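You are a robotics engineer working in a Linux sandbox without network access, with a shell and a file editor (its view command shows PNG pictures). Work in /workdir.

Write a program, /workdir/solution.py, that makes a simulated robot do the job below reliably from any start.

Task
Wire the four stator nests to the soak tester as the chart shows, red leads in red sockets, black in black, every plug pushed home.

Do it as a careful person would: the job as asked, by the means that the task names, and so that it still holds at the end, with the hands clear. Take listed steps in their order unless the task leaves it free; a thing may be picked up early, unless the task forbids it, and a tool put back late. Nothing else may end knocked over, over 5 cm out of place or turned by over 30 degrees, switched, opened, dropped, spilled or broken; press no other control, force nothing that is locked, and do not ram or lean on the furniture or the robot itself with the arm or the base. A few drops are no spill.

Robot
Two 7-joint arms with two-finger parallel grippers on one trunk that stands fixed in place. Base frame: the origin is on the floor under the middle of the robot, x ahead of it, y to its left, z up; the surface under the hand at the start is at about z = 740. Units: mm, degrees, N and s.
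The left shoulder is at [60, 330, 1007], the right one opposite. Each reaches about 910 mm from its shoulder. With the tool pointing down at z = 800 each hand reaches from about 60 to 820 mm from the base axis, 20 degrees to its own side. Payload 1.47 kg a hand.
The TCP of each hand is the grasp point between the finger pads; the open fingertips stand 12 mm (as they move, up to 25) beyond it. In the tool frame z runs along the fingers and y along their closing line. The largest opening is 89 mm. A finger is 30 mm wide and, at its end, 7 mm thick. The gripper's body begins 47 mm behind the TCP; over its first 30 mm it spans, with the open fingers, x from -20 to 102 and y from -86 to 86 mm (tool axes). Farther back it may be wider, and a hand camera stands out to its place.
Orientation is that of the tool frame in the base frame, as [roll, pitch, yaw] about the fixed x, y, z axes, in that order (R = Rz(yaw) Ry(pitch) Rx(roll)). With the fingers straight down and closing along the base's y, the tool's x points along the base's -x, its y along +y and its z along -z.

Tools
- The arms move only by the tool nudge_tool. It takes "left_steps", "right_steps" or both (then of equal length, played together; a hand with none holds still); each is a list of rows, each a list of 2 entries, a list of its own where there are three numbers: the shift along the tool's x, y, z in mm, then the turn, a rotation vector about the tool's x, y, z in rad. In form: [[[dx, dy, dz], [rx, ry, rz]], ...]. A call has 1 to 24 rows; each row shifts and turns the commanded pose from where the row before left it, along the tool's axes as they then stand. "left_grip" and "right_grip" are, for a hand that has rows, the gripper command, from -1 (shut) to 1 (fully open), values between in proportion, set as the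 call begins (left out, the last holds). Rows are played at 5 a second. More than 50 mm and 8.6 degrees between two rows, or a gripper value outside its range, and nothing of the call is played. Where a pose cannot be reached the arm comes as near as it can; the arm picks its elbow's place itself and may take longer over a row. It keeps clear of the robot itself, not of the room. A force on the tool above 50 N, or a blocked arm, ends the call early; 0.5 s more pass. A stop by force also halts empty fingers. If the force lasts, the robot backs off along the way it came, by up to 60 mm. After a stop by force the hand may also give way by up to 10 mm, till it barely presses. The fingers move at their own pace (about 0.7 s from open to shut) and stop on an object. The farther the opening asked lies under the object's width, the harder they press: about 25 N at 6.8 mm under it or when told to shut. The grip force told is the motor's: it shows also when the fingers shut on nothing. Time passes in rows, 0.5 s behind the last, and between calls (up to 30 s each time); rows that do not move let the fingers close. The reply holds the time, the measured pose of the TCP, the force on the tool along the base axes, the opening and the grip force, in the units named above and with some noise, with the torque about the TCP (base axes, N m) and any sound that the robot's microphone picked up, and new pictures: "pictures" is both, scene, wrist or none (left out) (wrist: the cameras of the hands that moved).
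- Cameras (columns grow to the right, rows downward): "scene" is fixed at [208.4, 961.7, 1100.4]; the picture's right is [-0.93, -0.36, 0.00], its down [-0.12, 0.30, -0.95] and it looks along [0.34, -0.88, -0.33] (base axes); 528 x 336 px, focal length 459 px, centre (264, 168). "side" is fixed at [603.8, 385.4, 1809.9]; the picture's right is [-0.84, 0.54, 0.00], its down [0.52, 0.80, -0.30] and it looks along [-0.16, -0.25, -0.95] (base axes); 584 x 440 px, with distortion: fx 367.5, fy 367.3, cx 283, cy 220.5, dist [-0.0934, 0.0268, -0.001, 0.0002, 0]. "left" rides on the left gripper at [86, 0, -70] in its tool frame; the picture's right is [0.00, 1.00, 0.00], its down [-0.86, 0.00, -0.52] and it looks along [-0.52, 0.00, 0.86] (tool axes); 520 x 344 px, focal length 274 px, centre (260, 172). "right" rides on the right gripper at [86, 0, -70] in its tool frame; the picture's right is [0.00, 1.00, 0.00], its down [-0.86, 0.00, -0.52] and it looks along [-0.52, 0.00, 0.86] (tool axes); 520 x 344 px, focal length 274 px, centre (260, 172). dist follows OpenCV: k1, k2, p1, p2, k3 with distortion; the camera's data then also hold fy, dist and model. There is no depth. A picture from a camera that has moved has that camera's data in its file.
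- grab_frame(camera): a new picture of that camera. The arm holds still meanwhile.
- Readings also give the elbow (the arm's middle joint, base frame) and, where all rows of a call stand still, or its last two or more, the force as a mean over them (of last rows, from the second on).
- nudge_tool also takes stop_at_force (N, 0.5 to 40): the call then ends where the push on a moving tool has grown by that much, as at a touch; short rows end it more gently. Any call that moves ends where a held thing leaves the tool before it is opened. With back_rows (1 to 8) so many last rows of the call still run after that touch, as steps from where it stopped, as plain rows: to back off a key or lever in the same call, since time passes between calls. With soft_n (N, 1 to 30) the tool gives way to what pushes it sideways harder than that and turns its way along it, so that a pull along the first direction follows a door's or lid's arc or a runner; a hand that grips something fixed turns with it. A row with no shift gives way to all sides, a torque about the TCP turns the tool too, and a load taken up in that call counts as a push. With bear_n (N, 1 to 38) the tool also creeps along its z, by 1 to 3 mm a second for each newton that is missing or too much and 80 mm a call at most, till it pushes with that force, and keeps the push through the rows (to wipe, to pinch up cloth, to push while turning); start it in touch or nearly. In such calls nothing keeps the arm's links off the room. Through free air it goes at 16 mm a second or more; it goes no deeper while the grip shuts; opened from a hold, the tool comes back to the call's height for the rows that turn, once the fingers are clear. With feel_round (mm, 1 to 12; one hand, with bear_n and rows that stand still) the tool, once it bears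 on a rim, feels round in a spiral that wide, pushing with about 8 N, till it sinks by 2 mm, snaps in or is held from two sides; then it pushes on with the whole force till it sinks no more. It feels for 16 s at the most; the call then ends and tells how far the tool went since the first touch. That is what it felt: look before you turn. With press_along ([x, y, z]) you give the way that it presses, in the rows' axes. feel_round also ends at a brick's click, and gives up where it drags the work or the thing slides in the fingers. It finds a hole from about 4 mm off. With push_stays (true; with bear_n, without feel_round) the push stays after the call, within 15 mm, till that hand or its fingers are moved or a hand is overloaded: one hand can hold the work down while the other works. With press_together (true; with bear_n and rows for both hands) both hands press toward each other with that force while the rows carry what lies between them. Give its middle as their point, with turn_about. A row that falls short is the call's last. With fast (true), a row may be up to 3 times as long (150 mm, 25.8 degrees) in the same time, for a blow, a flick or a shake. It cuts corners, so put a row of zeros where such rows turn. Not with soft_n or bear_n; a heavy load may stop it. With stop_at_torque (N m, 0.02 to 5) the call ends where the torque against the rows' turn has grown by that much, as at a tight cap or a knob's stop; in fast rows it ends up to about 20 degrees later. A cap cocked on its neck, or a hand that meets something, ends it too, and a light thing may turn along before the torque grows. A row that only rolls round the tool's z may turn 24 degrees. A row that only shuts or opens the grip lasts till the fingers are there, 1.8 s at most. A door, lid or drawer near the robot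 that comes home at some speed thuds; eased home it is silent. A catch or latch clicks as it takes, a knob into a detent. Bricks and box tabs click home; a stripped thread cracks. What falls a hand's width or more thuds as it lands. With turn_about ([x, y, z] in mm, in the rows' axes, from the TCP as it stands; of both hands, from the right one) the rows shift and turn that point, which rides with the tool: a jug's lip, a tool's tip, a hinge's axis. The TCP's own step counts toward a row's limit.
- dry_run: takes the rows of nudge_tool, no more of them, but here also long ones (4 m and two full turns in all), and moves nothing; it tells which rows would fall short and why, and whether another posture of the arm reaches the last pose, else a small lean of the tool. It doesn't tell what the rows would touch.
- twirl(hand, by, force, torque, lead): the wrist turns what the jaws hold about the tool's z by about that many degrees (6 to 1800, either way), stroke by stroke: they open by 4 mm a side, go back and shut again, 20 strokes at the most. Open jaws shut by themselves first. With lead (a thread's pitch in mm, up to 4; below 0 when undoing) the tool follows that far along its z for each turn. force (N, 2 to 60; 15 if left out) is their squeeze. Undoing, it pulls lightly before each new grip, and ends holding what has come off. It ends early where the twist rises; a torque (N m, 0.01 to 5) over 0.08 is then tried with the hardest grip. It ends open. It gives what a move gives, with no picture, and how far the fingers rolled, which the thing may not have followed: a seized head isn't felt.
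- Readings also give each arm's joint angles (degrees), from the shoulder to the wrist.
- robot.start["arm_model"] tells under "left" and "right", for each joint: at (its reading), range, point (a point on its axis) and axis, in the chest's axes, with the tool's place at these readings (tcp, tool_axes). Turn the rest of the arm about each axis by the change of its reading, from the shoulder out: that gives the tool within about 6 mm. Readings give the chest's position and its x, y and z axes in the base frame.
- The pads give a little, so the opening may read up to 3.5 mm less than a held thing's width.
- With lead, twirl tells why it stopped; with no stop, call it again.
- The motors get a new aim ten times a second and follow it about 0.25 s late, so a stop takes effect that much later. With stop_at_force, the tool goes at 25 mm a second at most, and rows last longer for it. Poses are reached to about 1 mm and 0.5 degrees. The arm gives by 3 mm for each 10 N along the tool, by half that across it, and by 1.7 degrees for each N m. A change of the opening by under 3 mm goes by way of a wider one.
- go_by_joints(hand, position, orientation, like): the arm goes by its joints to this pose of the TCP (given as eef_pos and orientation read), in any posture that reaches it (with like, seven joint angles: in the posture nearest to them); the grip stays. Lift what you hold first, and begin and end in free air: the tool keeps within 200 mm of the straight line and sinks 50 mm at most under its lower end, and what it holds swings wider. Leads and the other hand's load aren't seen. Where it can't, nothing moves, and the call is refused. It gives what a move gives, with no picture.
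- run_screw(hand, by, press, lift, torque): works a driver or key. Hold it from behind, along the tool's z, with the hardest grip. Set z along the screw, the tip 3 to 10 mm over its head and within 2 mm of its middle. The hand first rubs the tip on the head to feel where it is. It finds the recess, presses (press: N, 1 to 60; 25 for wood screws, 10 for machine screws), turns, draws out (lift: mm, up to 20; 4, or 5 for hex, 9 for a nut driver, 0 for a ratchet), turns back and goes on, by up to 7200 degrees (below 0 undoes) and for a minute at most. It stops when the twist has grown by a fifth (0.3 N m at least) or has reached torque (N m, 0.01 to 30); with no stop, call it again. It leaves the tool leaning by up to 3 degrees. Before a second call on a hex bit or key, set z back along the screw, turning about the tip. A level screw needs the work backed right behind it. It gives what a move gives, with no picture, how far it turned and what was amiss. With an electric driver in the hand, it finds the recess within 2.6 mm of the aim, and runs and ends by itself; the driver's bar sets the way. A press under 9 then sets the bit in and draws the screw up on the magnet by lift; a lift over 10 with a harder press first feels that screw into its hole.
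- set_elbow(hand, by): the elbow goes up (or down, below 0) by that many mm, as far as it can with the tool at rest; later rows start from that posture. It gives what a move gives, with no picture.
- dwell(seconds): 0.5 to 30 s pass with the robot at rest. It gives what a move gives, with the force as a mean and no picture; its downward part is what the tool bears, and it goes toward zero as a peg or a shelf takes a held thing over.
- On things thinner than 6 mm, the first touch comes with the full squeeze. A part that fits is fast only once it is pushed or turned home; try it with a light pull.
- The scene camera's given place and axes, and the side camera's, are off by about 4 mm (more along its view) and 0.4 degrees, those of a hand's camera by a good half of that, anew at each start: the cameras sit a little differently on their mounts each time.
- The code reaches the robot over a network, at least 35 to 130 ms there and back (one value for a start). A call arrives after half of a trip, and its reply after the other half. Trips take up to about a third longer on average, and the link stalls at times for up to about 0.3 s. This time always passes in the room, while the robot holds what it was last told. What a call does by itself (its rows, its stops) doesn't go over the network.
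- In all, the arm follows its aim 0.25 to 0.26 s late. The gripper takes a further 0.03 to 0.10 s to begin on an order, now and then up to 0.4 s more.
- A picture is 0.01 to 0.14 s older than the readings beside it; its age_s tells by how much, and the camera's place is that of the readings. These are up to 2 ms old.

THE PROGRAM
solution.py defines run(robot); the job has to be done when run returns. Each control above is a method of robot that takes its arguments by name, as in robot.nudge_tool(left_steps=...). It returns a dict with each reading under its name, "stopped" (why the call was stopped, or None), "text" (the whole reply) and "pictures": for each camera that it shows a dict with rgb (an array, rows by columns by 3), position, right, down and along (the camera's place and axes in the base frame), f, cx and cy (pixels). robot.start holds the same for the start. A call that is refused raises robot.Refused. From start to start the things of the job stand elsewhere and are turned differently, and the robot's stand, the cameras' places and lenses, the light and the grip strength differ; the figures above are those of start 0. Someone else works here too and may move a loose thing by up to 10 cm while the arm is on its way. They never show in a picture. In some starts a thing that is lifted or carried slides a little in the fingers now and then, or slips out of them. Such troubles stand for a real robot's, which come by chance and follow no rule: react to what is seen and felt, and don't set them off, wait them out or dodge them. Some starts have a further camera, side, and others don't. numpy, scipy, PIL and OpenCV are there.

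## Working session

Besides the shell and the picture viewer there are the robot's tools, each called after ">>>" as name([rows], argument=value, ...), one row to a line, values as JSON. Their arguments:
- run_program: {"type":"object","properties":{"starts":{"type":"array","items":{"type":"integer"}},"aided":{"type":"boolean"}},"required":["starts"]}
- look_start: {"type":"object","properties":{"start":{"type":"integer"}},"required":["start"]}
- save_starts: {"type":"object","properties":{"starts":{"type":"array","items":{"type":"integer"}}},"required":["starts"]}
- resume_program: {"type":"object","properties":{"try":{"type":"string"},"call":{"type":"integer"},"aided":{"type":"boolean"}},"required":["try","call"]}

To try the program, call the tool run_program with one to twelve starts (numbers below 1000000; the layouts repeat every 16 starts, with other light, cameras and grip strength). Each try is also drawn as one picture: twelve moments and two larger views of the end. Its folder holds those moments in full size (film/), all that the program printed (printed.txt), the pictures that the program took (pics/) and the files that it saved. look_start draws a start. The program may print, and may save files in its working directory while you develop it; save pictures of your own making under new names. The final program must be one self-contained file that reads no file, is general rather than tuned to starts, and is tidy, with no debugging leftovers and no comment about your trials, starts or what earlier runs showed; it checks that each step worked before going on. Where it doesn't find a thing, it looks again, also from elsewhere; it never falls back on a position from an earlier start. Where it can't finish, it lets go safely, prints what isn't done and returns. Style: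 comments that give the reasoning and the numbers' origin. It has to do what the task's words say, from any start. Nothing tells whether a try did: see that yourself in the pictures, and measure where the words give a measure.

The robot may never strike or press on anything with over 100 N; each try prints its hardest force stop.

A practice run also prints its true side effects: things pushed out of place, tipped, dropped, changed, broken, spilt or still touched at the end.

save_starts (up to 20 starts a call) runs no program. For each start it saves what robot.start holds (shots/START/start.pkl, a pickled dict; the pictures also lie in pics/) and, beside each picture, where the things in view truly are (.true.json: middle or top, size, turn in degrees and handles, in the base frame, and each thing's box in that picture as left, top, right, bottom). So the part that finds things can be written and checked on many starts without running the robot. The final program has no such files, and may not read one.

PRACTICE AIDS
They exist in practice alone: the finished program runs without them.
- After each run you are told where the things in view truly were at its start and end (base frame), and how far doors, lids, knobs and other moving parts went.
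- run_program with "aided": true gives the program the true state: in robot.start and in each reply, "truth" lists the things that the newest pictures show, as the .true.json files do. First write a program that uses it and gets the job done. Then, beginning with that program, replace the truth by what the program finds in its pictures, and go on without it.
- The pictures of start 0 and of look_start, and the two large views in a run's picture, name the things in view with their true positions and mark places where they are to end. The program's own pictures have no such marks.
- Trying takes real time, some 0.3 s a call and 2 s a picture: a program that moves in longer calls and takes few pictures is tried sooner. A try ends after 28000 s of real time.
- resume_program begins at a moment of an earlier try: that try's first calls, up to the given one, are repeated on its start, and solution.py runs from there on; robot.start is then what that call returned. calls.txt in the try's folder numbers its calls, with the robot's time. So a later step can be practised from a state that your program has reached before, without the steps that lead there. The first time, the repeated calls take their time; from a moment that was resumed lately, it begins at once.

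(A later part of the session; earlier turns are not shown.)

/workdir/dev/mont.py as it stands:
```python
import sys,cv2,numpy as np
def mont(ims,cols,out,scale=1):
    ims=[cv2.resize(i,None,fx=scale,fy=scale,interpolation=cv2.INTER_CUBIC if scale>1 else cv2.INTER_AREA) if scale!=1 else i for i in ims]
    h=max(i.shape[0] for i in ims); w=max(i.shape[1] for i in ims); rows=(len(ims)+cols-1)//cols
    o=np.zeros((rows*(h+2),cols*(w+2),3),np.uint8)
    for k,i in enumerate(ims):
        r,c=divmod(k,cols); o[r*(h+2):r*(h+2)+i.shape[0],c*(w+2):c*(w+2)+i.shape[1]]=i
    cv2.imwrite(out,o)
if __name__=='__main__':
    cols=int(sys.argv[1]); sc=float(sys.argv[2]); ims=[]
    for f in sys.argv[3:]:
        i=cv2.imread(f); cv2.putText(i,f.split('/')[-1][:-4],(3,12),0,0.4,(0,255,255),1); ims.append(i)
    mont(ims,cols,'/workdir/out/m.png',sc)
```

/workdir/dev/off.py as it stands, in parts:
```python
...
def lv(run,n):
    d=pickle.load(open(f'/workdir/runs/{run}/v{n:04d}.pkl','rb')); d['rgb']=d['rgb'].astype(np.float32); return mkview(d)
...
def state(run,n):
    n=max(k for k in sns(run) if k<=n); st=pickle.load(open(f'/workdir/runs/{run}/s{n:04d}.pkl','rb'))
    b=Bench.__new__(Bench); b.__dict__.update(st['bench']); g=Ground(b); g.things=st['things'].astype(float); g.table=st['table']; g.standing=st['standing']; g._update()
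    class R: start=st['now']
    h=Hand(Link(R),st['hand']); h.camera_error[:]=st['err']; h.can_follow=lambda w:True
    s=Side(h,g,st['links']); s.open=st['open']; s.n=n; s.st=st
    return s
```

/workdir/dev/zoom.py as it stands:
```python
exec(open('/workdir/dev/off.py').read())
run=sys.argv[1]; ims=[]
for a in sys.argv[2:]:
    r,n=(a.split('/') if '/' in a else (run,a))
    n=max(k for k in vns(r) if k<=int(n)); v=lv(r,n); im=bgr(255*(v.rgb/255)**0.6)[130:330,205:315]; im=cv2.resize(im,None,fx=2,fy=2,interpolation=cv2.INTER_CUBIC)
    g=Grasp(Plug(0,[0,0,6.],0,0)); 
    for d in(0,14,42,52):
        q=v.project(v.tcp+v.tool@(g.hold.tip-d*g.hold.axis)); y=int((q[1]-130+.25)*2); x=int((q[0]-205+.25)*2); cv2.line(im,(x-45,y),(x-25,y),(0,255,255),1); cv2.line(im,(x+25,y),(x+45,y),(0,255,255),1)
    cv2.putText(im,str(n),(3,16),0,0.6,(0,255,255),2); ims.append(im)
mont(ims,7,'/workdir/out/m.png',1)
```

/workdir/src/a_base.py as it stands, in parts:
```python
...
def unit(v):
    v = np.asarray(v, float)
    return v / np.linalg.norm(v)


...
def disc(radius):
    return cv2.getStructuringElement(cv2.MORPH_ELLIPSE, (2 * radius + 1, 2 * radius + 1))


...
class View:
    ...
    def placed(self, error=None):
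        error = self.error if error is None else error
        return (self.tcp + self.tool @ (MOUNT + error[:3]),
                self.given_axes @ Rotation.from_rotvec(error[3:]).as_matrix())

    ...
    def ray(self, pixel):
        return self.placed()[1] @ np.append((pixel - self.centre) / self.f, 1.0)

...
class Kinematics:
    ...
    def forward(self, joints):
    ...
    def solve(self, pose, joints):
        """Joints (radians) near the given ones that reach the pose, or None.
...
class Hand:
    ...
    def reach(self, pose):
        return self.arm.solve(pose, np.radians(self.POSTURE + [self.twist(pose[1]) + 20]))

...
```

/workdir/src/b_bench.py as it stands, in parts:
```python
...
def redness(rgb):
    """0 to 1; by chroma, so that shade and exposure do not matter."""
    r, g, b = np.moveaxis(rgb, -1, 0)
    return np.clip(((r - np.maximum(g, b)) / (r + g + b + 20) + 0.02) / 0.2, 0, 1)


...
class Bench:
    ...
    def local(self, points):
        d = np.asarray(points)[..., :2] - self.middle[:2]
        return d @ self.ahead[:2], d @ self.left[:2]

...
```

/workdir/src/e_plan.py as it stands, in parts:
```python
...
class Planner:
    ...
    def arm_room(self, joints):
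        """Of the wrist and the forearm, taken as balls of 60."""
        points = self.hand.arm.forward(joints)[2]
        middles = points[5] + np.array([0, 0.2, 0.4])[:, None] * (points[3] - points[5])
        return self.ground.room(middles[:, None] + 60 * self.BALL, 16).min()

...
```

View /workdir/out/m.png

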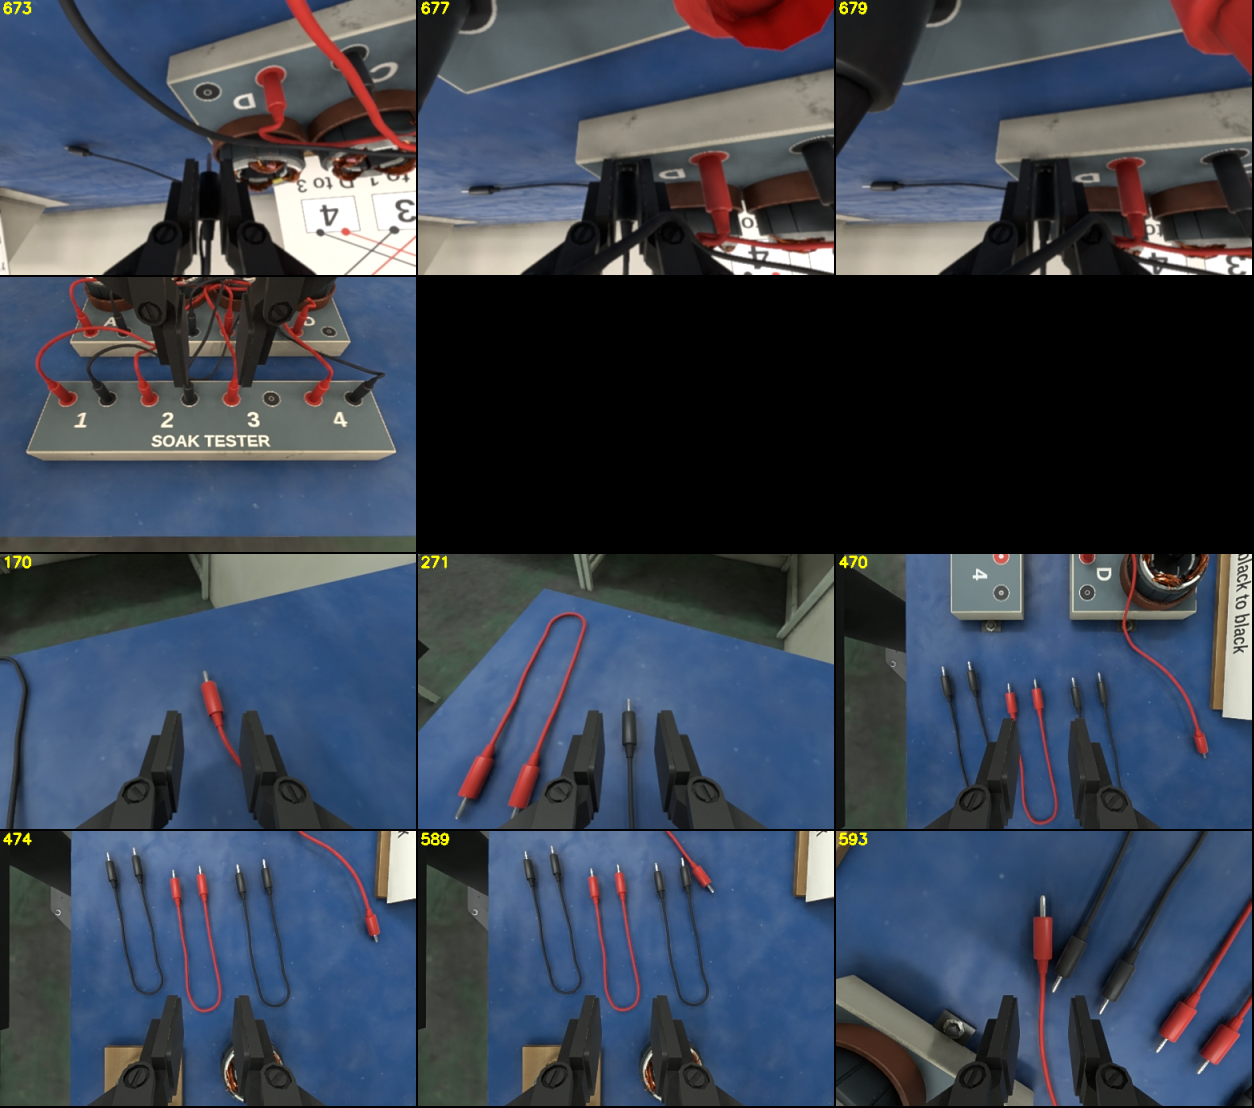

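```bash
cd /workdir; sed -i 's/Plug(0,\[0,0,6.\],0,0)/Plug(0,[0,0,6.],0)/' dev/zoom.py; python3 dev/zoom.py 012_start7 662 666 673 677 679 630; cat > dev/t10.py <<'E'
exec(open('/workdir/dev/off.py').read())
s=state('012_start9',167); h=s.hand; b=s.bench
for J in ([34,78,-45,62,157,-49,-72],[21,70,-13,71,145,-81,-37]):
    tcp,tool,p,ax=h.arm.forward(np.radians(J)); print('tcp',tcp.round(),'elbow',p[3].round(),'wrist',p[5].round(),'wrist local',np.round(b.local(p[5])),'j7',p[6].round(),'room',s.plan.arm_room(np.radians(J)))
    q=h.reach((tcp,tool)); p=h.arm.forward(q)[2]; print('  mine',np.degrees(q).round(),'elbow',p[3].round(),'wrist',p[5].round(),s.plan.arm_room(q))
def tri(vs,px):
    A=np.zeros((3,3));c=np.zeros(3)
    for v,p in zip(vs,px):
        d=unit(v.ray(np.array(p)));M=np.eye(3)-np.outer(d,d);A+=M;c+=M@v.placed()[0]
    return np.linalg.solve(A,c)
vs=[lv('012_start9',470),lv('012_start9',474)]
for v in vs:
    r=redness(v.rgb)>0.6; r[:,:430]=0; r=cv2.morphologyEx(r.astype(np.uint8),cv2.MORPH_OPEN,disc(3)); print(np.argwhere(r).min(0),np.argwhere(r).max(0))
print(b.sockets[1,6],tri(vs,[((1200-836)/.8,(735-554)/.8),(371/.8,(915-831)/.8)]),tri(vs,[((1206-836)/.8,(758-554)/.8),(377/.8,(941-831)/.8)]))
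print(h.arm.points, h.arm.axes)
E
python3 dev/t10.py; grep -h "dry" runs/012_start*/log.txt | grep -v "dry ok" | cut -c1-260 | head -8
```

```text
tcp [658. 443. 795.] elbow [ 325.  196. 1032.] wrist [648. 205. 895.] wrist local [138. 133.] j7 [613. 320. 868.] room 13.440569717214203
  mine [ 49.  56. -54. 109. -41.  28. 123.] elbow [ 263.  160. 1143.] wrist [530. 281. 950.] 82.37116489231573
tcp [487. 412. 777.] elbow [ 338.  236. 1059.] wrist [617. 201. 849.] wrist local [106. 129.] j7 [533. 291. 852.] room -32.91468616810823
  mine [ 44.  44. -35. 112. -28.  68. 140.] elbow [ 250.  190. 1189.] wrist [506. 222. 951.] 118.05080408979984
[  0 430] [249 465]
[ 97 456] [131 473]
[566.78 -51.76 769.85] [ 718.38 -287.77  770.54] [ 732.04 -320.62  762.87]
[[  60.   330.1 1007. ]
 [  60.   330.1 1007. ]
 [  48.1  533.8 1217.2]
 [  87.4  510.  1242.6]
 [ 345.1  293.2 1342.2]
 [ 345.1  293.2 1342.2]
 [ 397.1  237.9 1245.1]] [[ 0.    0.   -1.  ]
 [ 1.    0.06  0.  ]
 [ 0.04 -0.7  -0.72]
 [ 0.66  0.56 -0.5 ]
 [-0.68  0.72 -0.1 ]
 [ 0.73  0.69  0.  ]
 [ 0.   -0.    1.  ]]
758 dry right hand would fall short: row 2, 3 (row 2: the arm is stretched; short by 36.0 mm and 16.0 degrees; another posture of the arm reaches the last pose)
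759 dry right hand would fall short: row 2, 3 (row 2: the arm is stretched; short by 36.0 mm and 16.0 degrees; another posture of the arm reaches the last pose)
760 dry right hand would fall short: row 2, 3 (row 2: the arm is stretched; short by 36.0 mm and 16.0 degrees; another posture of the arm reaches the last pose)
761 dry right hand would fall short: row 2, 3 (row 2: the arm is stretched; short by 36.0 mm and 16.0 degrees; another posture of the arm reaches the last pose)
762 dry right hand would fall short: row 2, 3 (row 2: the arm is stretched; short by 36.0 mm and 16.0 degrees; another posture of the arm reaches the last pose)
763 dry right hand would fall short: row 2, 3 (row 2: the arm is stretched; short by 36.0 mm and 16.0 degrees; another posture of the arm reaches the last pose)
764 dry right hand would fall short: row 2, 3 (row 2: the arm is stretched; short by 36.0 mm and 16.0 degrees; another posture of the arm reaches the last pose)
765 dry right hand would fall short: row 2, 3 (row 2: the arm is stretched; short by 36.0 mm and 16.0 degrees; another posture of the arm reaches the last pose)
```

View /workdir/out/m.png

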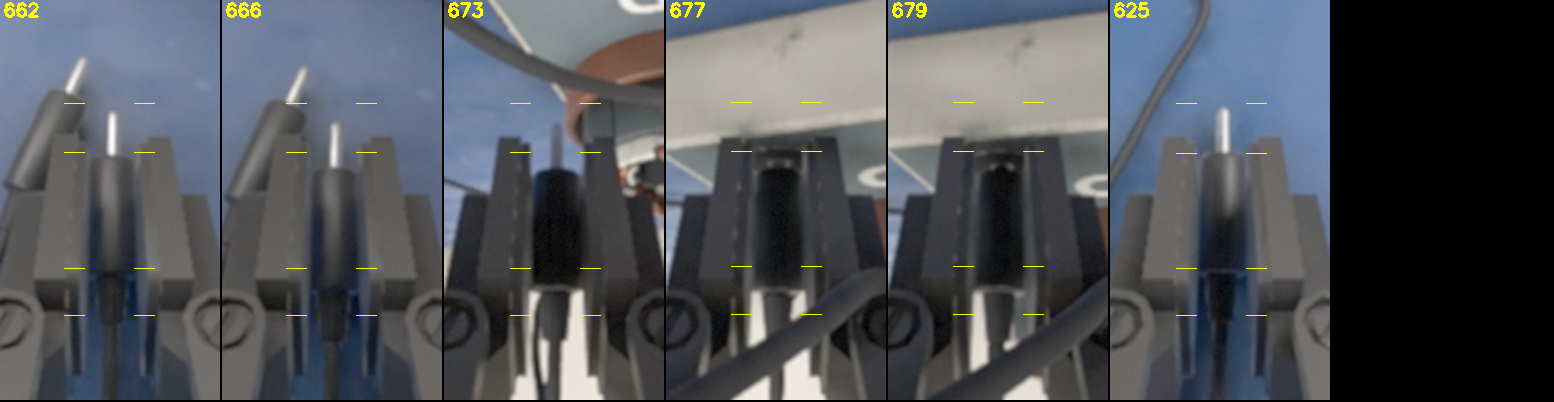

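```bash
cd /workdir && wc -l src/*.py dev/*.py && cat src/a_base.py
```

```text
   368 src/a_base.py
   128 src/b_bench.py
    28 src/c_chart.py
   227 src/d_scene.py
   145 src/e_plan.py
   171 src/f_work.py
   305 src/g_job.py
    72 dev/dbg.py
    23 dev/e1.py
    31 dev/e2.py
    20 dev/e3.py
    17 dev/e4.py
    21 dev/e5.py
     8 dev/e6.py
    34 dev/e7.py
    18 dev/geo.py
    24 dev/kin.py
    46 dev/lib0.py
    13 dev/mont.py
    39 dev/off.py
    26 dev/pp.py
    13 dev/rec.py
    13 dev/sheet.py
     7 dev/t1.py
    15 dev/t10.py
     6 dev/t2.py
    16 dev/t3.py
    13 dev/t4.py
    23 dev/t5.py
    15 dev/t6.py
    10 dev/t7.py
     7 dev/t8.py
     9 dev/t9.py
    83 dev/t_ba.py
    10 dev/vm.py
    10 dev/zoom.py
  2014 total
"""Wire the four stator nests to the soak tester as the chart shows.

The hand cameras are calibrated on the sockets, the chart is read, and each
hand then wires the leads that lie on its side, one plug after the other.
A lying plug is taken with the hand leaning 60 degrees over its cord; a
quarter turn about the fingers' closing line then stands it upright, with
the hand 30 degrees off the vertical and the plug in view of its camera.
Units: mm, degrees (radians where named so), N.
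"""
import itertools

import cv2
import numpy as np
from scipy import ndimage
from scipy.optimize import least_squares, linear_sum_assignment, minimize
from scipy.spatial.transform import Rotation

UP = np.array([0.0, 0.0, 1.0])

# The parts, as measured in close pictures.
PIN, BARREL, RELIEF = 14.0, 28.0, 10.0   # lengths along a plug, from its tip
PLUG_RADIUS = 6.0
CORD = 335.0                             # from relief to relief
BOX_HEIGHT = 30.0
SOCKET_RADIUS = 9.4                      # inner edge of the white ring
PAIR_PITCH, PAIR_WIDTH, ROW_GAP = 98.0, 48.0, 113.0

# The hand, in its tool frame.
BENCH_Z = 740.0                          # from the robot's description; only a first guess
MOUNT = np.array([86.0, 0.0, -70.0])     # nominal place of the camera
CAMERA_PITCH = 31.1                      # between its view and the tool's z
FINGER_TIP, FINGER_HALF, FINGER_THICK = 25.0, 15.0, 7.0   # with openings up to 35
FULL_OPENING = 89.0
OPENING = 28.0                           # 8 a side round a barrel, clear of its twin 38 away


class Trouble(Exception):
    """A step did not work; the caller looks again and retries."""


# ---------------------------------------------------------------- geometry

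def unit(v):
    v = np.asarray(v, float)
    return v / np.linalg.norm(v)


def heading(yaw):
    return np.array([np.cos(np.radians(yaw)), np.sin(np.radians(yaw)), 0.0])


def yaw_of(v):
    return float(np.degrees(np.arctan2(v[1], v[0])))


def wrap(angle):
    return (angle + 180.0) % 360.0 - 180.0


def turn(axis, angle):
    return Rotation.from_rotvec(np.radians(angle) * unit(axis)).as_matrix()


def rotvec(matrix):
    return Rotation.from_matrix(matrix).as_rotvec()


def disc(radius):
    return cv2.getStructuringElement(cv2.MORPH_ELLIPSE, (2 * radius + 1, 2 * radius + 1))


def ramp(values, zero, one):
    return np.clip((values - zero) / (one - zero), 0, 1)


def tool_axes(yaw, lean, roll=0.0):
    """Tool axes with the camera toward `yaw` and the fingers tipped by `lean`
    toward that side (below 0: away from it), then rolled about that heading."""
    h = heading(yaw)
    s, c = np.sin(np.radians(lean)), np.cos(np.radians(lean))
    x, z = c * h + s * UP, s * h - c * UP
    return turn(h, roll) @ np.stack([x, np.cross(z, x), z], 1)


def camera_pose(place, yaw, tilt):
    """Tool pose that puts the camera at `place`, the picture's top toward `yaw`,
    looking down and by `tilt` toward the picture's bottom."""
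    axes = tool_axes(yaw, CAMERA_PITCH - tilt)
    return np.asarray(place, float) - axes @ MOUNT, axes


class Grid:
    """Cells on a level plane; rows run along the base's x, columns along its y."""

    def __init__(self, low, high, cell):
        self.low, self.cell = np.asarray(low, float)[:2], cell
        self.shape = tuple(np.ceil((np.asarray(high)[:2] - self.low) / cell).astype(int) + 1)
        self.xy = self.low + cell * np.moveaxis(np.indices(self.shape), 0, -1)

    @classmethod
    def around(cls, middle, half, cell):
        return cls(np.asarray(middle)[:2] - half, np.asarray(middle)[:2] + half, cell)

    def points(self, z):
        return np.dstack([self.xy, np.full(self.shape, float(z))])

    def sample(self, values, points, outside=0.0, order=1):
        index = (np.asarray(points)[..., :2] - self.low) / self.cell
        flat = ndimage.map_coordinates(values, index.reshape(-1, 2).T, order=order, cval=outside)
        return flat.reshape(index.shape[:-1])


class View:
    """A hand camera's picture. Its place is taken from the TCP reading, in
    which all moves are made, and corrected by the hand's calibration."""

    def __init__(self, hand, picture):
        self.rgb = picture["rgb"].astype(np.float32)
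        self.tcp, self.tool = hand.pose
        self.error = hand.camera_error
        u, _, v = np.linalg.svd(np.stack([picture[k] for k in ("right", "down", "along")], 1))
        self.given_axes = u @ v
        self.f = picture["f"]
        self.centre = np.array([picture["cx"], picture["cy"]]) - 0.5   # to pixel indices
        self.clear = self._outside_fingers(hand.opening)

    def placed(self, error=None):
        error = self.error if error is None else error
        return (self.tcp + self.tool @ (MOUNT + error[:3]),
                self.given_axes @ Rotation.from_rotvec(error[3:]).as_matrix())

    def project(self, points, error=None):
        place, axes = self.placed(error)
        local = (np.asarray(points, float) - place) @ axes
        return self.centre + self.f * local[..., :2] / np.maximum(local[..., 2:], 1e-3)

    def ray(self, pixel):
        return self.placed()[1] @ np.append((pixel - self.centre) / self.f, 1.0)

    def _outside_fingers(self, opening):
        """Pixels not covered by the fingers and their links, with 3 mm to spare."""
        clear = np.ones(self.rgb.shape[:2], np.uint8)
        for side in (1, -1):
            for y0, y1, z0, z1 in ((-3, 12, -15, 28), (-3, 20, -25, 8), (-3, 45, -60, -12)):
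                corners = np.array([[x, side * (opening / 2 + y), z] for x in (-18, 18)
                                    for y in (y0, y1) for z in (z0, z1)])
                pixels = self.project(self.tcp + corners @ self.tool.T)
                cv2.fillConvexPoly(clear, cv2.convexHull(pixels.astype(np.int32)), 0)
        return clear

    def at(self, points, image=None):
        """The picture's values where the points appear, and whether they are seen."""
        image = self.rgb if image is None else image
        pixels = np.clip(self.project(points), -9, 9999).astype(np.float32)
        shape = pixels.shape[:-1]
        rows = np.resize(pixels, (-(-pixels.size // 2048), 1024, 2))   # OpenCV wants a modest 2-D array
        values = cv2.remap(image, rows, None, cv2.INTER_LINEAR, borderMode=cv2.BORDER_REPLICATE)
        seen = cv2.remap(self.clear, rows, None, cv2.INTER_NEAREST) > 0
        return np.resize(values, shape + image.shape[2:]), np.resize(seen, shape)


# -------------------------------------------------------------------- arms

class Kinematics:
    """The arm's chain from robot.start["arm_model"], to plan within its reach."""

    def __init__(self, model, chest):
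        self.zero = np.radians(model["at"])
        self.low, self.high = np.radians(model["range"]).T
        self.points = np.array(model["point"]) + chest
        self.axes = np.array([unit(a) for a in model["axis"]])
        self.tcp, self.tool = np.array(model["tcp"]) + chest, np.array(model["tool_axes"]).T
        self.cross = np.array([np.cross(np.eye(3), a) for a in self.axes])

    def forward(self, joints):
        d = (joints - self.zero)[:, None, None]
        turns = np.eye(3) + np.sin(d) * self.cross + (1 - np.cos(d)) * self.cross @ self.cross
        rot, shift = np.eye(3), np.zeros(3)
        points, axes = np.zeros((7, 3)), np.zeros((7, 3))
        for i in range(7):
            points[i], axes[i] = rot @ self.points[i] + shift, rot @ self.axes[i]
            rot = rot @ turns[i]
            shift = points[i] - rot @ self.points[i]
        return rot @ self.tcp + shift, rot @ self.tool, points, axes

    def solve(self, pose, joints):
        """Joints (radians) near the given ones that reach the pose, or None.
        They stay 4 degrees inside their range, and the elbow stays bent by 30:
        at 21 the arm is straight and can no longer correct its aim."""
        low, high = self.low + np.radians(4), self.high - np.radians(4)
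        low[3] = np.radians(30)
        joints, best = np.clip(joints, low, high), np.inf
        for step in range(40):
            tcp, tool, points, axes = self.forward(joints)
            miss = np.r_[(pose[0] - tcp) / 300, rotvec(pose[1] @ tool.T)]
            size = np.abs(miss).max()
            if size < 2e-3:
                return joints
            if step > 8 and size > 0.98 * best:
                break
            best = min(best, size)
            jacobian = np.vstack([np.cross(axes, tcp - points).T / 300, axes.T])
            for _ in range(2):   # once more without the joints that push against their ends
                move = jacobian.T @ np.linalg.solve(jacobian @ jacobian.T + 1e-3 * np.eye(6), miss)
                jacobian[:, ((joints <= low) & (move < 0)) | ((joints >= high) & (move > 0))] = 0
            joints = np.clip(joints + move * min(1.0, 0.4 / np.abs(move).max()), low, high)
        return None


class Link:
    """The robot and its latest readings."""

    def __init__(self, robot):
        self.robot, self.now = robot, dict(robot.start)

    def call(self, control, **arguments):
        try:
            reply = getattr(self.robot, control)(**arguments)
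        except self.robot.Refused as why:
            raise Trouble(f"{control} was refused: {why}") from None
        if control != "dry_run":
            self.now.update(reply)
        return reply


class Hand:
    STILL = [[0.0, 0.0, 0.0], [0.0, 0.0, 0.0]]
    POSTURE = [30, 25, -25, 110, 25, 70]   # joints 1 to 6: elbow up and a little out

    def __init__(self, link, name):
        self.link, self.name = link, name
        self.side = 1 if name == "left" else -1
        self.arm = Kinematics(link.now["arm_model"][name], np.array(link.now["chest position"]))
        self.camera_error = np.zeros(6)   # shift in tool axes, turn (radians) in the camera's

    def _reading(self, key):
        return np.array(self.link.now[f"{self.name}_{key}"], float)

    @property
    def pose(self):
        angles = self._reading("orientation")
        return self._reading("eef_pos"), Rotation.from_euler("xyz", angles, degrees=True).as_matrix()

    @property
    def opening(self):
        return float(self._reading("grip_width"))

    @property
    def force(self):
        return self._reading("ft_force")

    @property
    def joints(self):
        return np.radians(self._reading("joint angles"))

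    def yaw(self, left_yaw):
        """A heading given for the left hand, mirrored for the right one."""
        return wrap(self.side * left_yaw)

    def twist(self, axes):
        """The camera's heading, as for the left hand and in the span that joint 7 can turn through."""
        return (self.side * (yaw_of(axes[:, 1]) + 90) + 215) % 360 - 215

    def reach(self, pose):
        return self.arm.solve(pose, np.radians(self.POSTURE + [self.twist(pose[1]) + 20]))

    def between(self, start, goal, step, angle):
        """Poses on the straight way to the goal, turning the way round that joint 7 allows."""
        spin = self.side * (self.twist(goal[1]) - self.twist(start[1]))
        lean = rotvec(start[1].T @ turn(UP, -spin) @ goal[1])
        n = int(max(np.linalg.norm(goal[0] - start[0]) / step,
                    np.hypot(spin, np.degrees(np.linalg.norm(lean))) / angle)) + 1
        return [(start[0] + s * (goal[0] - start[0]),
                 turn(UP, s * spin) @ start[1] @ Rotation.from_rotvec(s * lean).as_matrix())
                for s in np.arange(1, n + 1) / n]

    def look(self):
        return View(self, self.link.call("grab_frame", camera=self.name)["pictures"][self.name])

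    def _rows(self, way, step, angle):
        (place, axes), rows = self.pose, []
        for goal, goal_axes in way:
            spin = rotvec(axes.T @ goal_axes)
            n = max(1, int(np.ceil(max(np.linalg.norm(goal - place) / step,
                                       np.degrees(np.linalg.norm(spin)) / angle))))
            for _ in range(n):
                rows.append([(axes.T @ (goal - place) / n).tolist(), (spin / n).tolist()])
                axes = axes @ Rotation.from_rotvec(spin / n).as_matrix()
            place = goal
        return rows

    def play(self, rows, opening=None, **options):
        """Play rows; the reply is that of the last call made."""
        if opening is not None:
            options[f"{self.name}_grip"] = 2 * opening / FULL_OPENING - 1
        for i in range(0, len(rows), 24):
            reply = self.link.call("nudge_tool", **{f"{self.name}_steps": rows[i:i + 24]}, **options)
            if reply["stopped"] or "out of reach" in reply["text"]:
                break
        return reply

    def can_follow(self, way):
        reply = self.link.call("dry_run", **{f"{self.name}_steps": self._rows(way, 500, 70)[:24]})
        return "fall short" not in reply["text"]

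    def move(self, *way, opening=None, step=40.0, angle=8.0):
        """Go through the poses in straight lines; a last still row lets the arm settle."""
        reply = self.play(self._rows(way, step, angle) + [self.STILL], opening)
        if reply["stopped"]:
            raise Trouble(f"the {self.name} hand was stopped: {reply['stopped']}")
        if "out of reach" in reply["text"]:
            self._by_joints(self.pose, self.joints)   # brings the aim back to where the hand is
            raise Trouble(f"the {self.name} hand fell short of its aim")

    def settle(self, pose, tolerance=0.5):
        """Correct the aim until the measured pose is the wanted one."""
        for _ in range(4):
            place, axes = self.pose
            if (np.linalg.norm(pose[0] - place) < tolerance
                    and np.degrees(np.linalg.norm(rotvec(axes.T @ pose[1]))) < 0.6):
                return
            self.move(pose)
        if np.linalg.norm(pose[0] - self.pose[0]) > tolerance + 1.5:
            raise Trouble(f"the {self.name} hand does not get to its place")

    def shift(self, by, step=40.0, rest=1, **options):
        """Shift the aim by a vector in base axes, whatever the tool bears on."""
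        place, axes = self.pose
        rows = self._rows([(place + by, axes)], step, 8.0)
        return self.play(rows + [self.STILL] * rest, **options)

    def grip(self, opening):
        self.play([self.STILL], opening)

    def _by_joints(self, pose, joints):
        angles = Rotation.from_matrix(pose[1]).as_euler("xyz", degrees=True)
        self.link.call("go_by_joints", hand=self.name, position=pose[0].tolist(),
                       orientation=angles.tolist(), like=np.degrees(joints).tolist())

    def travel(self, pose, opening=None):
        """Go to a pose in free air: straight if the joints allow it, else by the joints.
        These also undo an upper arm or forearm that has rolled far from its usual posture."""
        joints, way = self.reach(pose), self.between(self.pose, pose, 500, 45)
        if joints is None:
            raise Trouble(f"a pose is out of the {self.name} hand's reach")
        straight = self.can_follow(way)
        if not straight or (np.abs(self.joints - joints)[[2, 4]] > np.radians([50, 100])).any():
            try:
                self._by_joints(pose, joints)
                way = [pose]
            except Trouble:
                if not straight:
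                    raise
        self.move(*way, opening=opening)

    def look_from(self, place, yaw, tilt):
        """A picture from about there: a place out of reach is drawn toward the shoulder."""
        place, home = np.array(place, float), self.arm.points[0] + [350.0, 0.0, 0.0]
        for _ in range(12):
            pose = camera_pose(place, yaw, tilt)
            if self.reach(pose) is not None:
                break
            place[:2] += 20 * unit((home - place)[:2])
        self.travel(pose, OPENING)
        return self.look()

    def park(self):
        self.travel((np.array([380.0, self.side * 400, 1060.0]), tool_axes(self.yaw(-135), 0)), OPENING)
```

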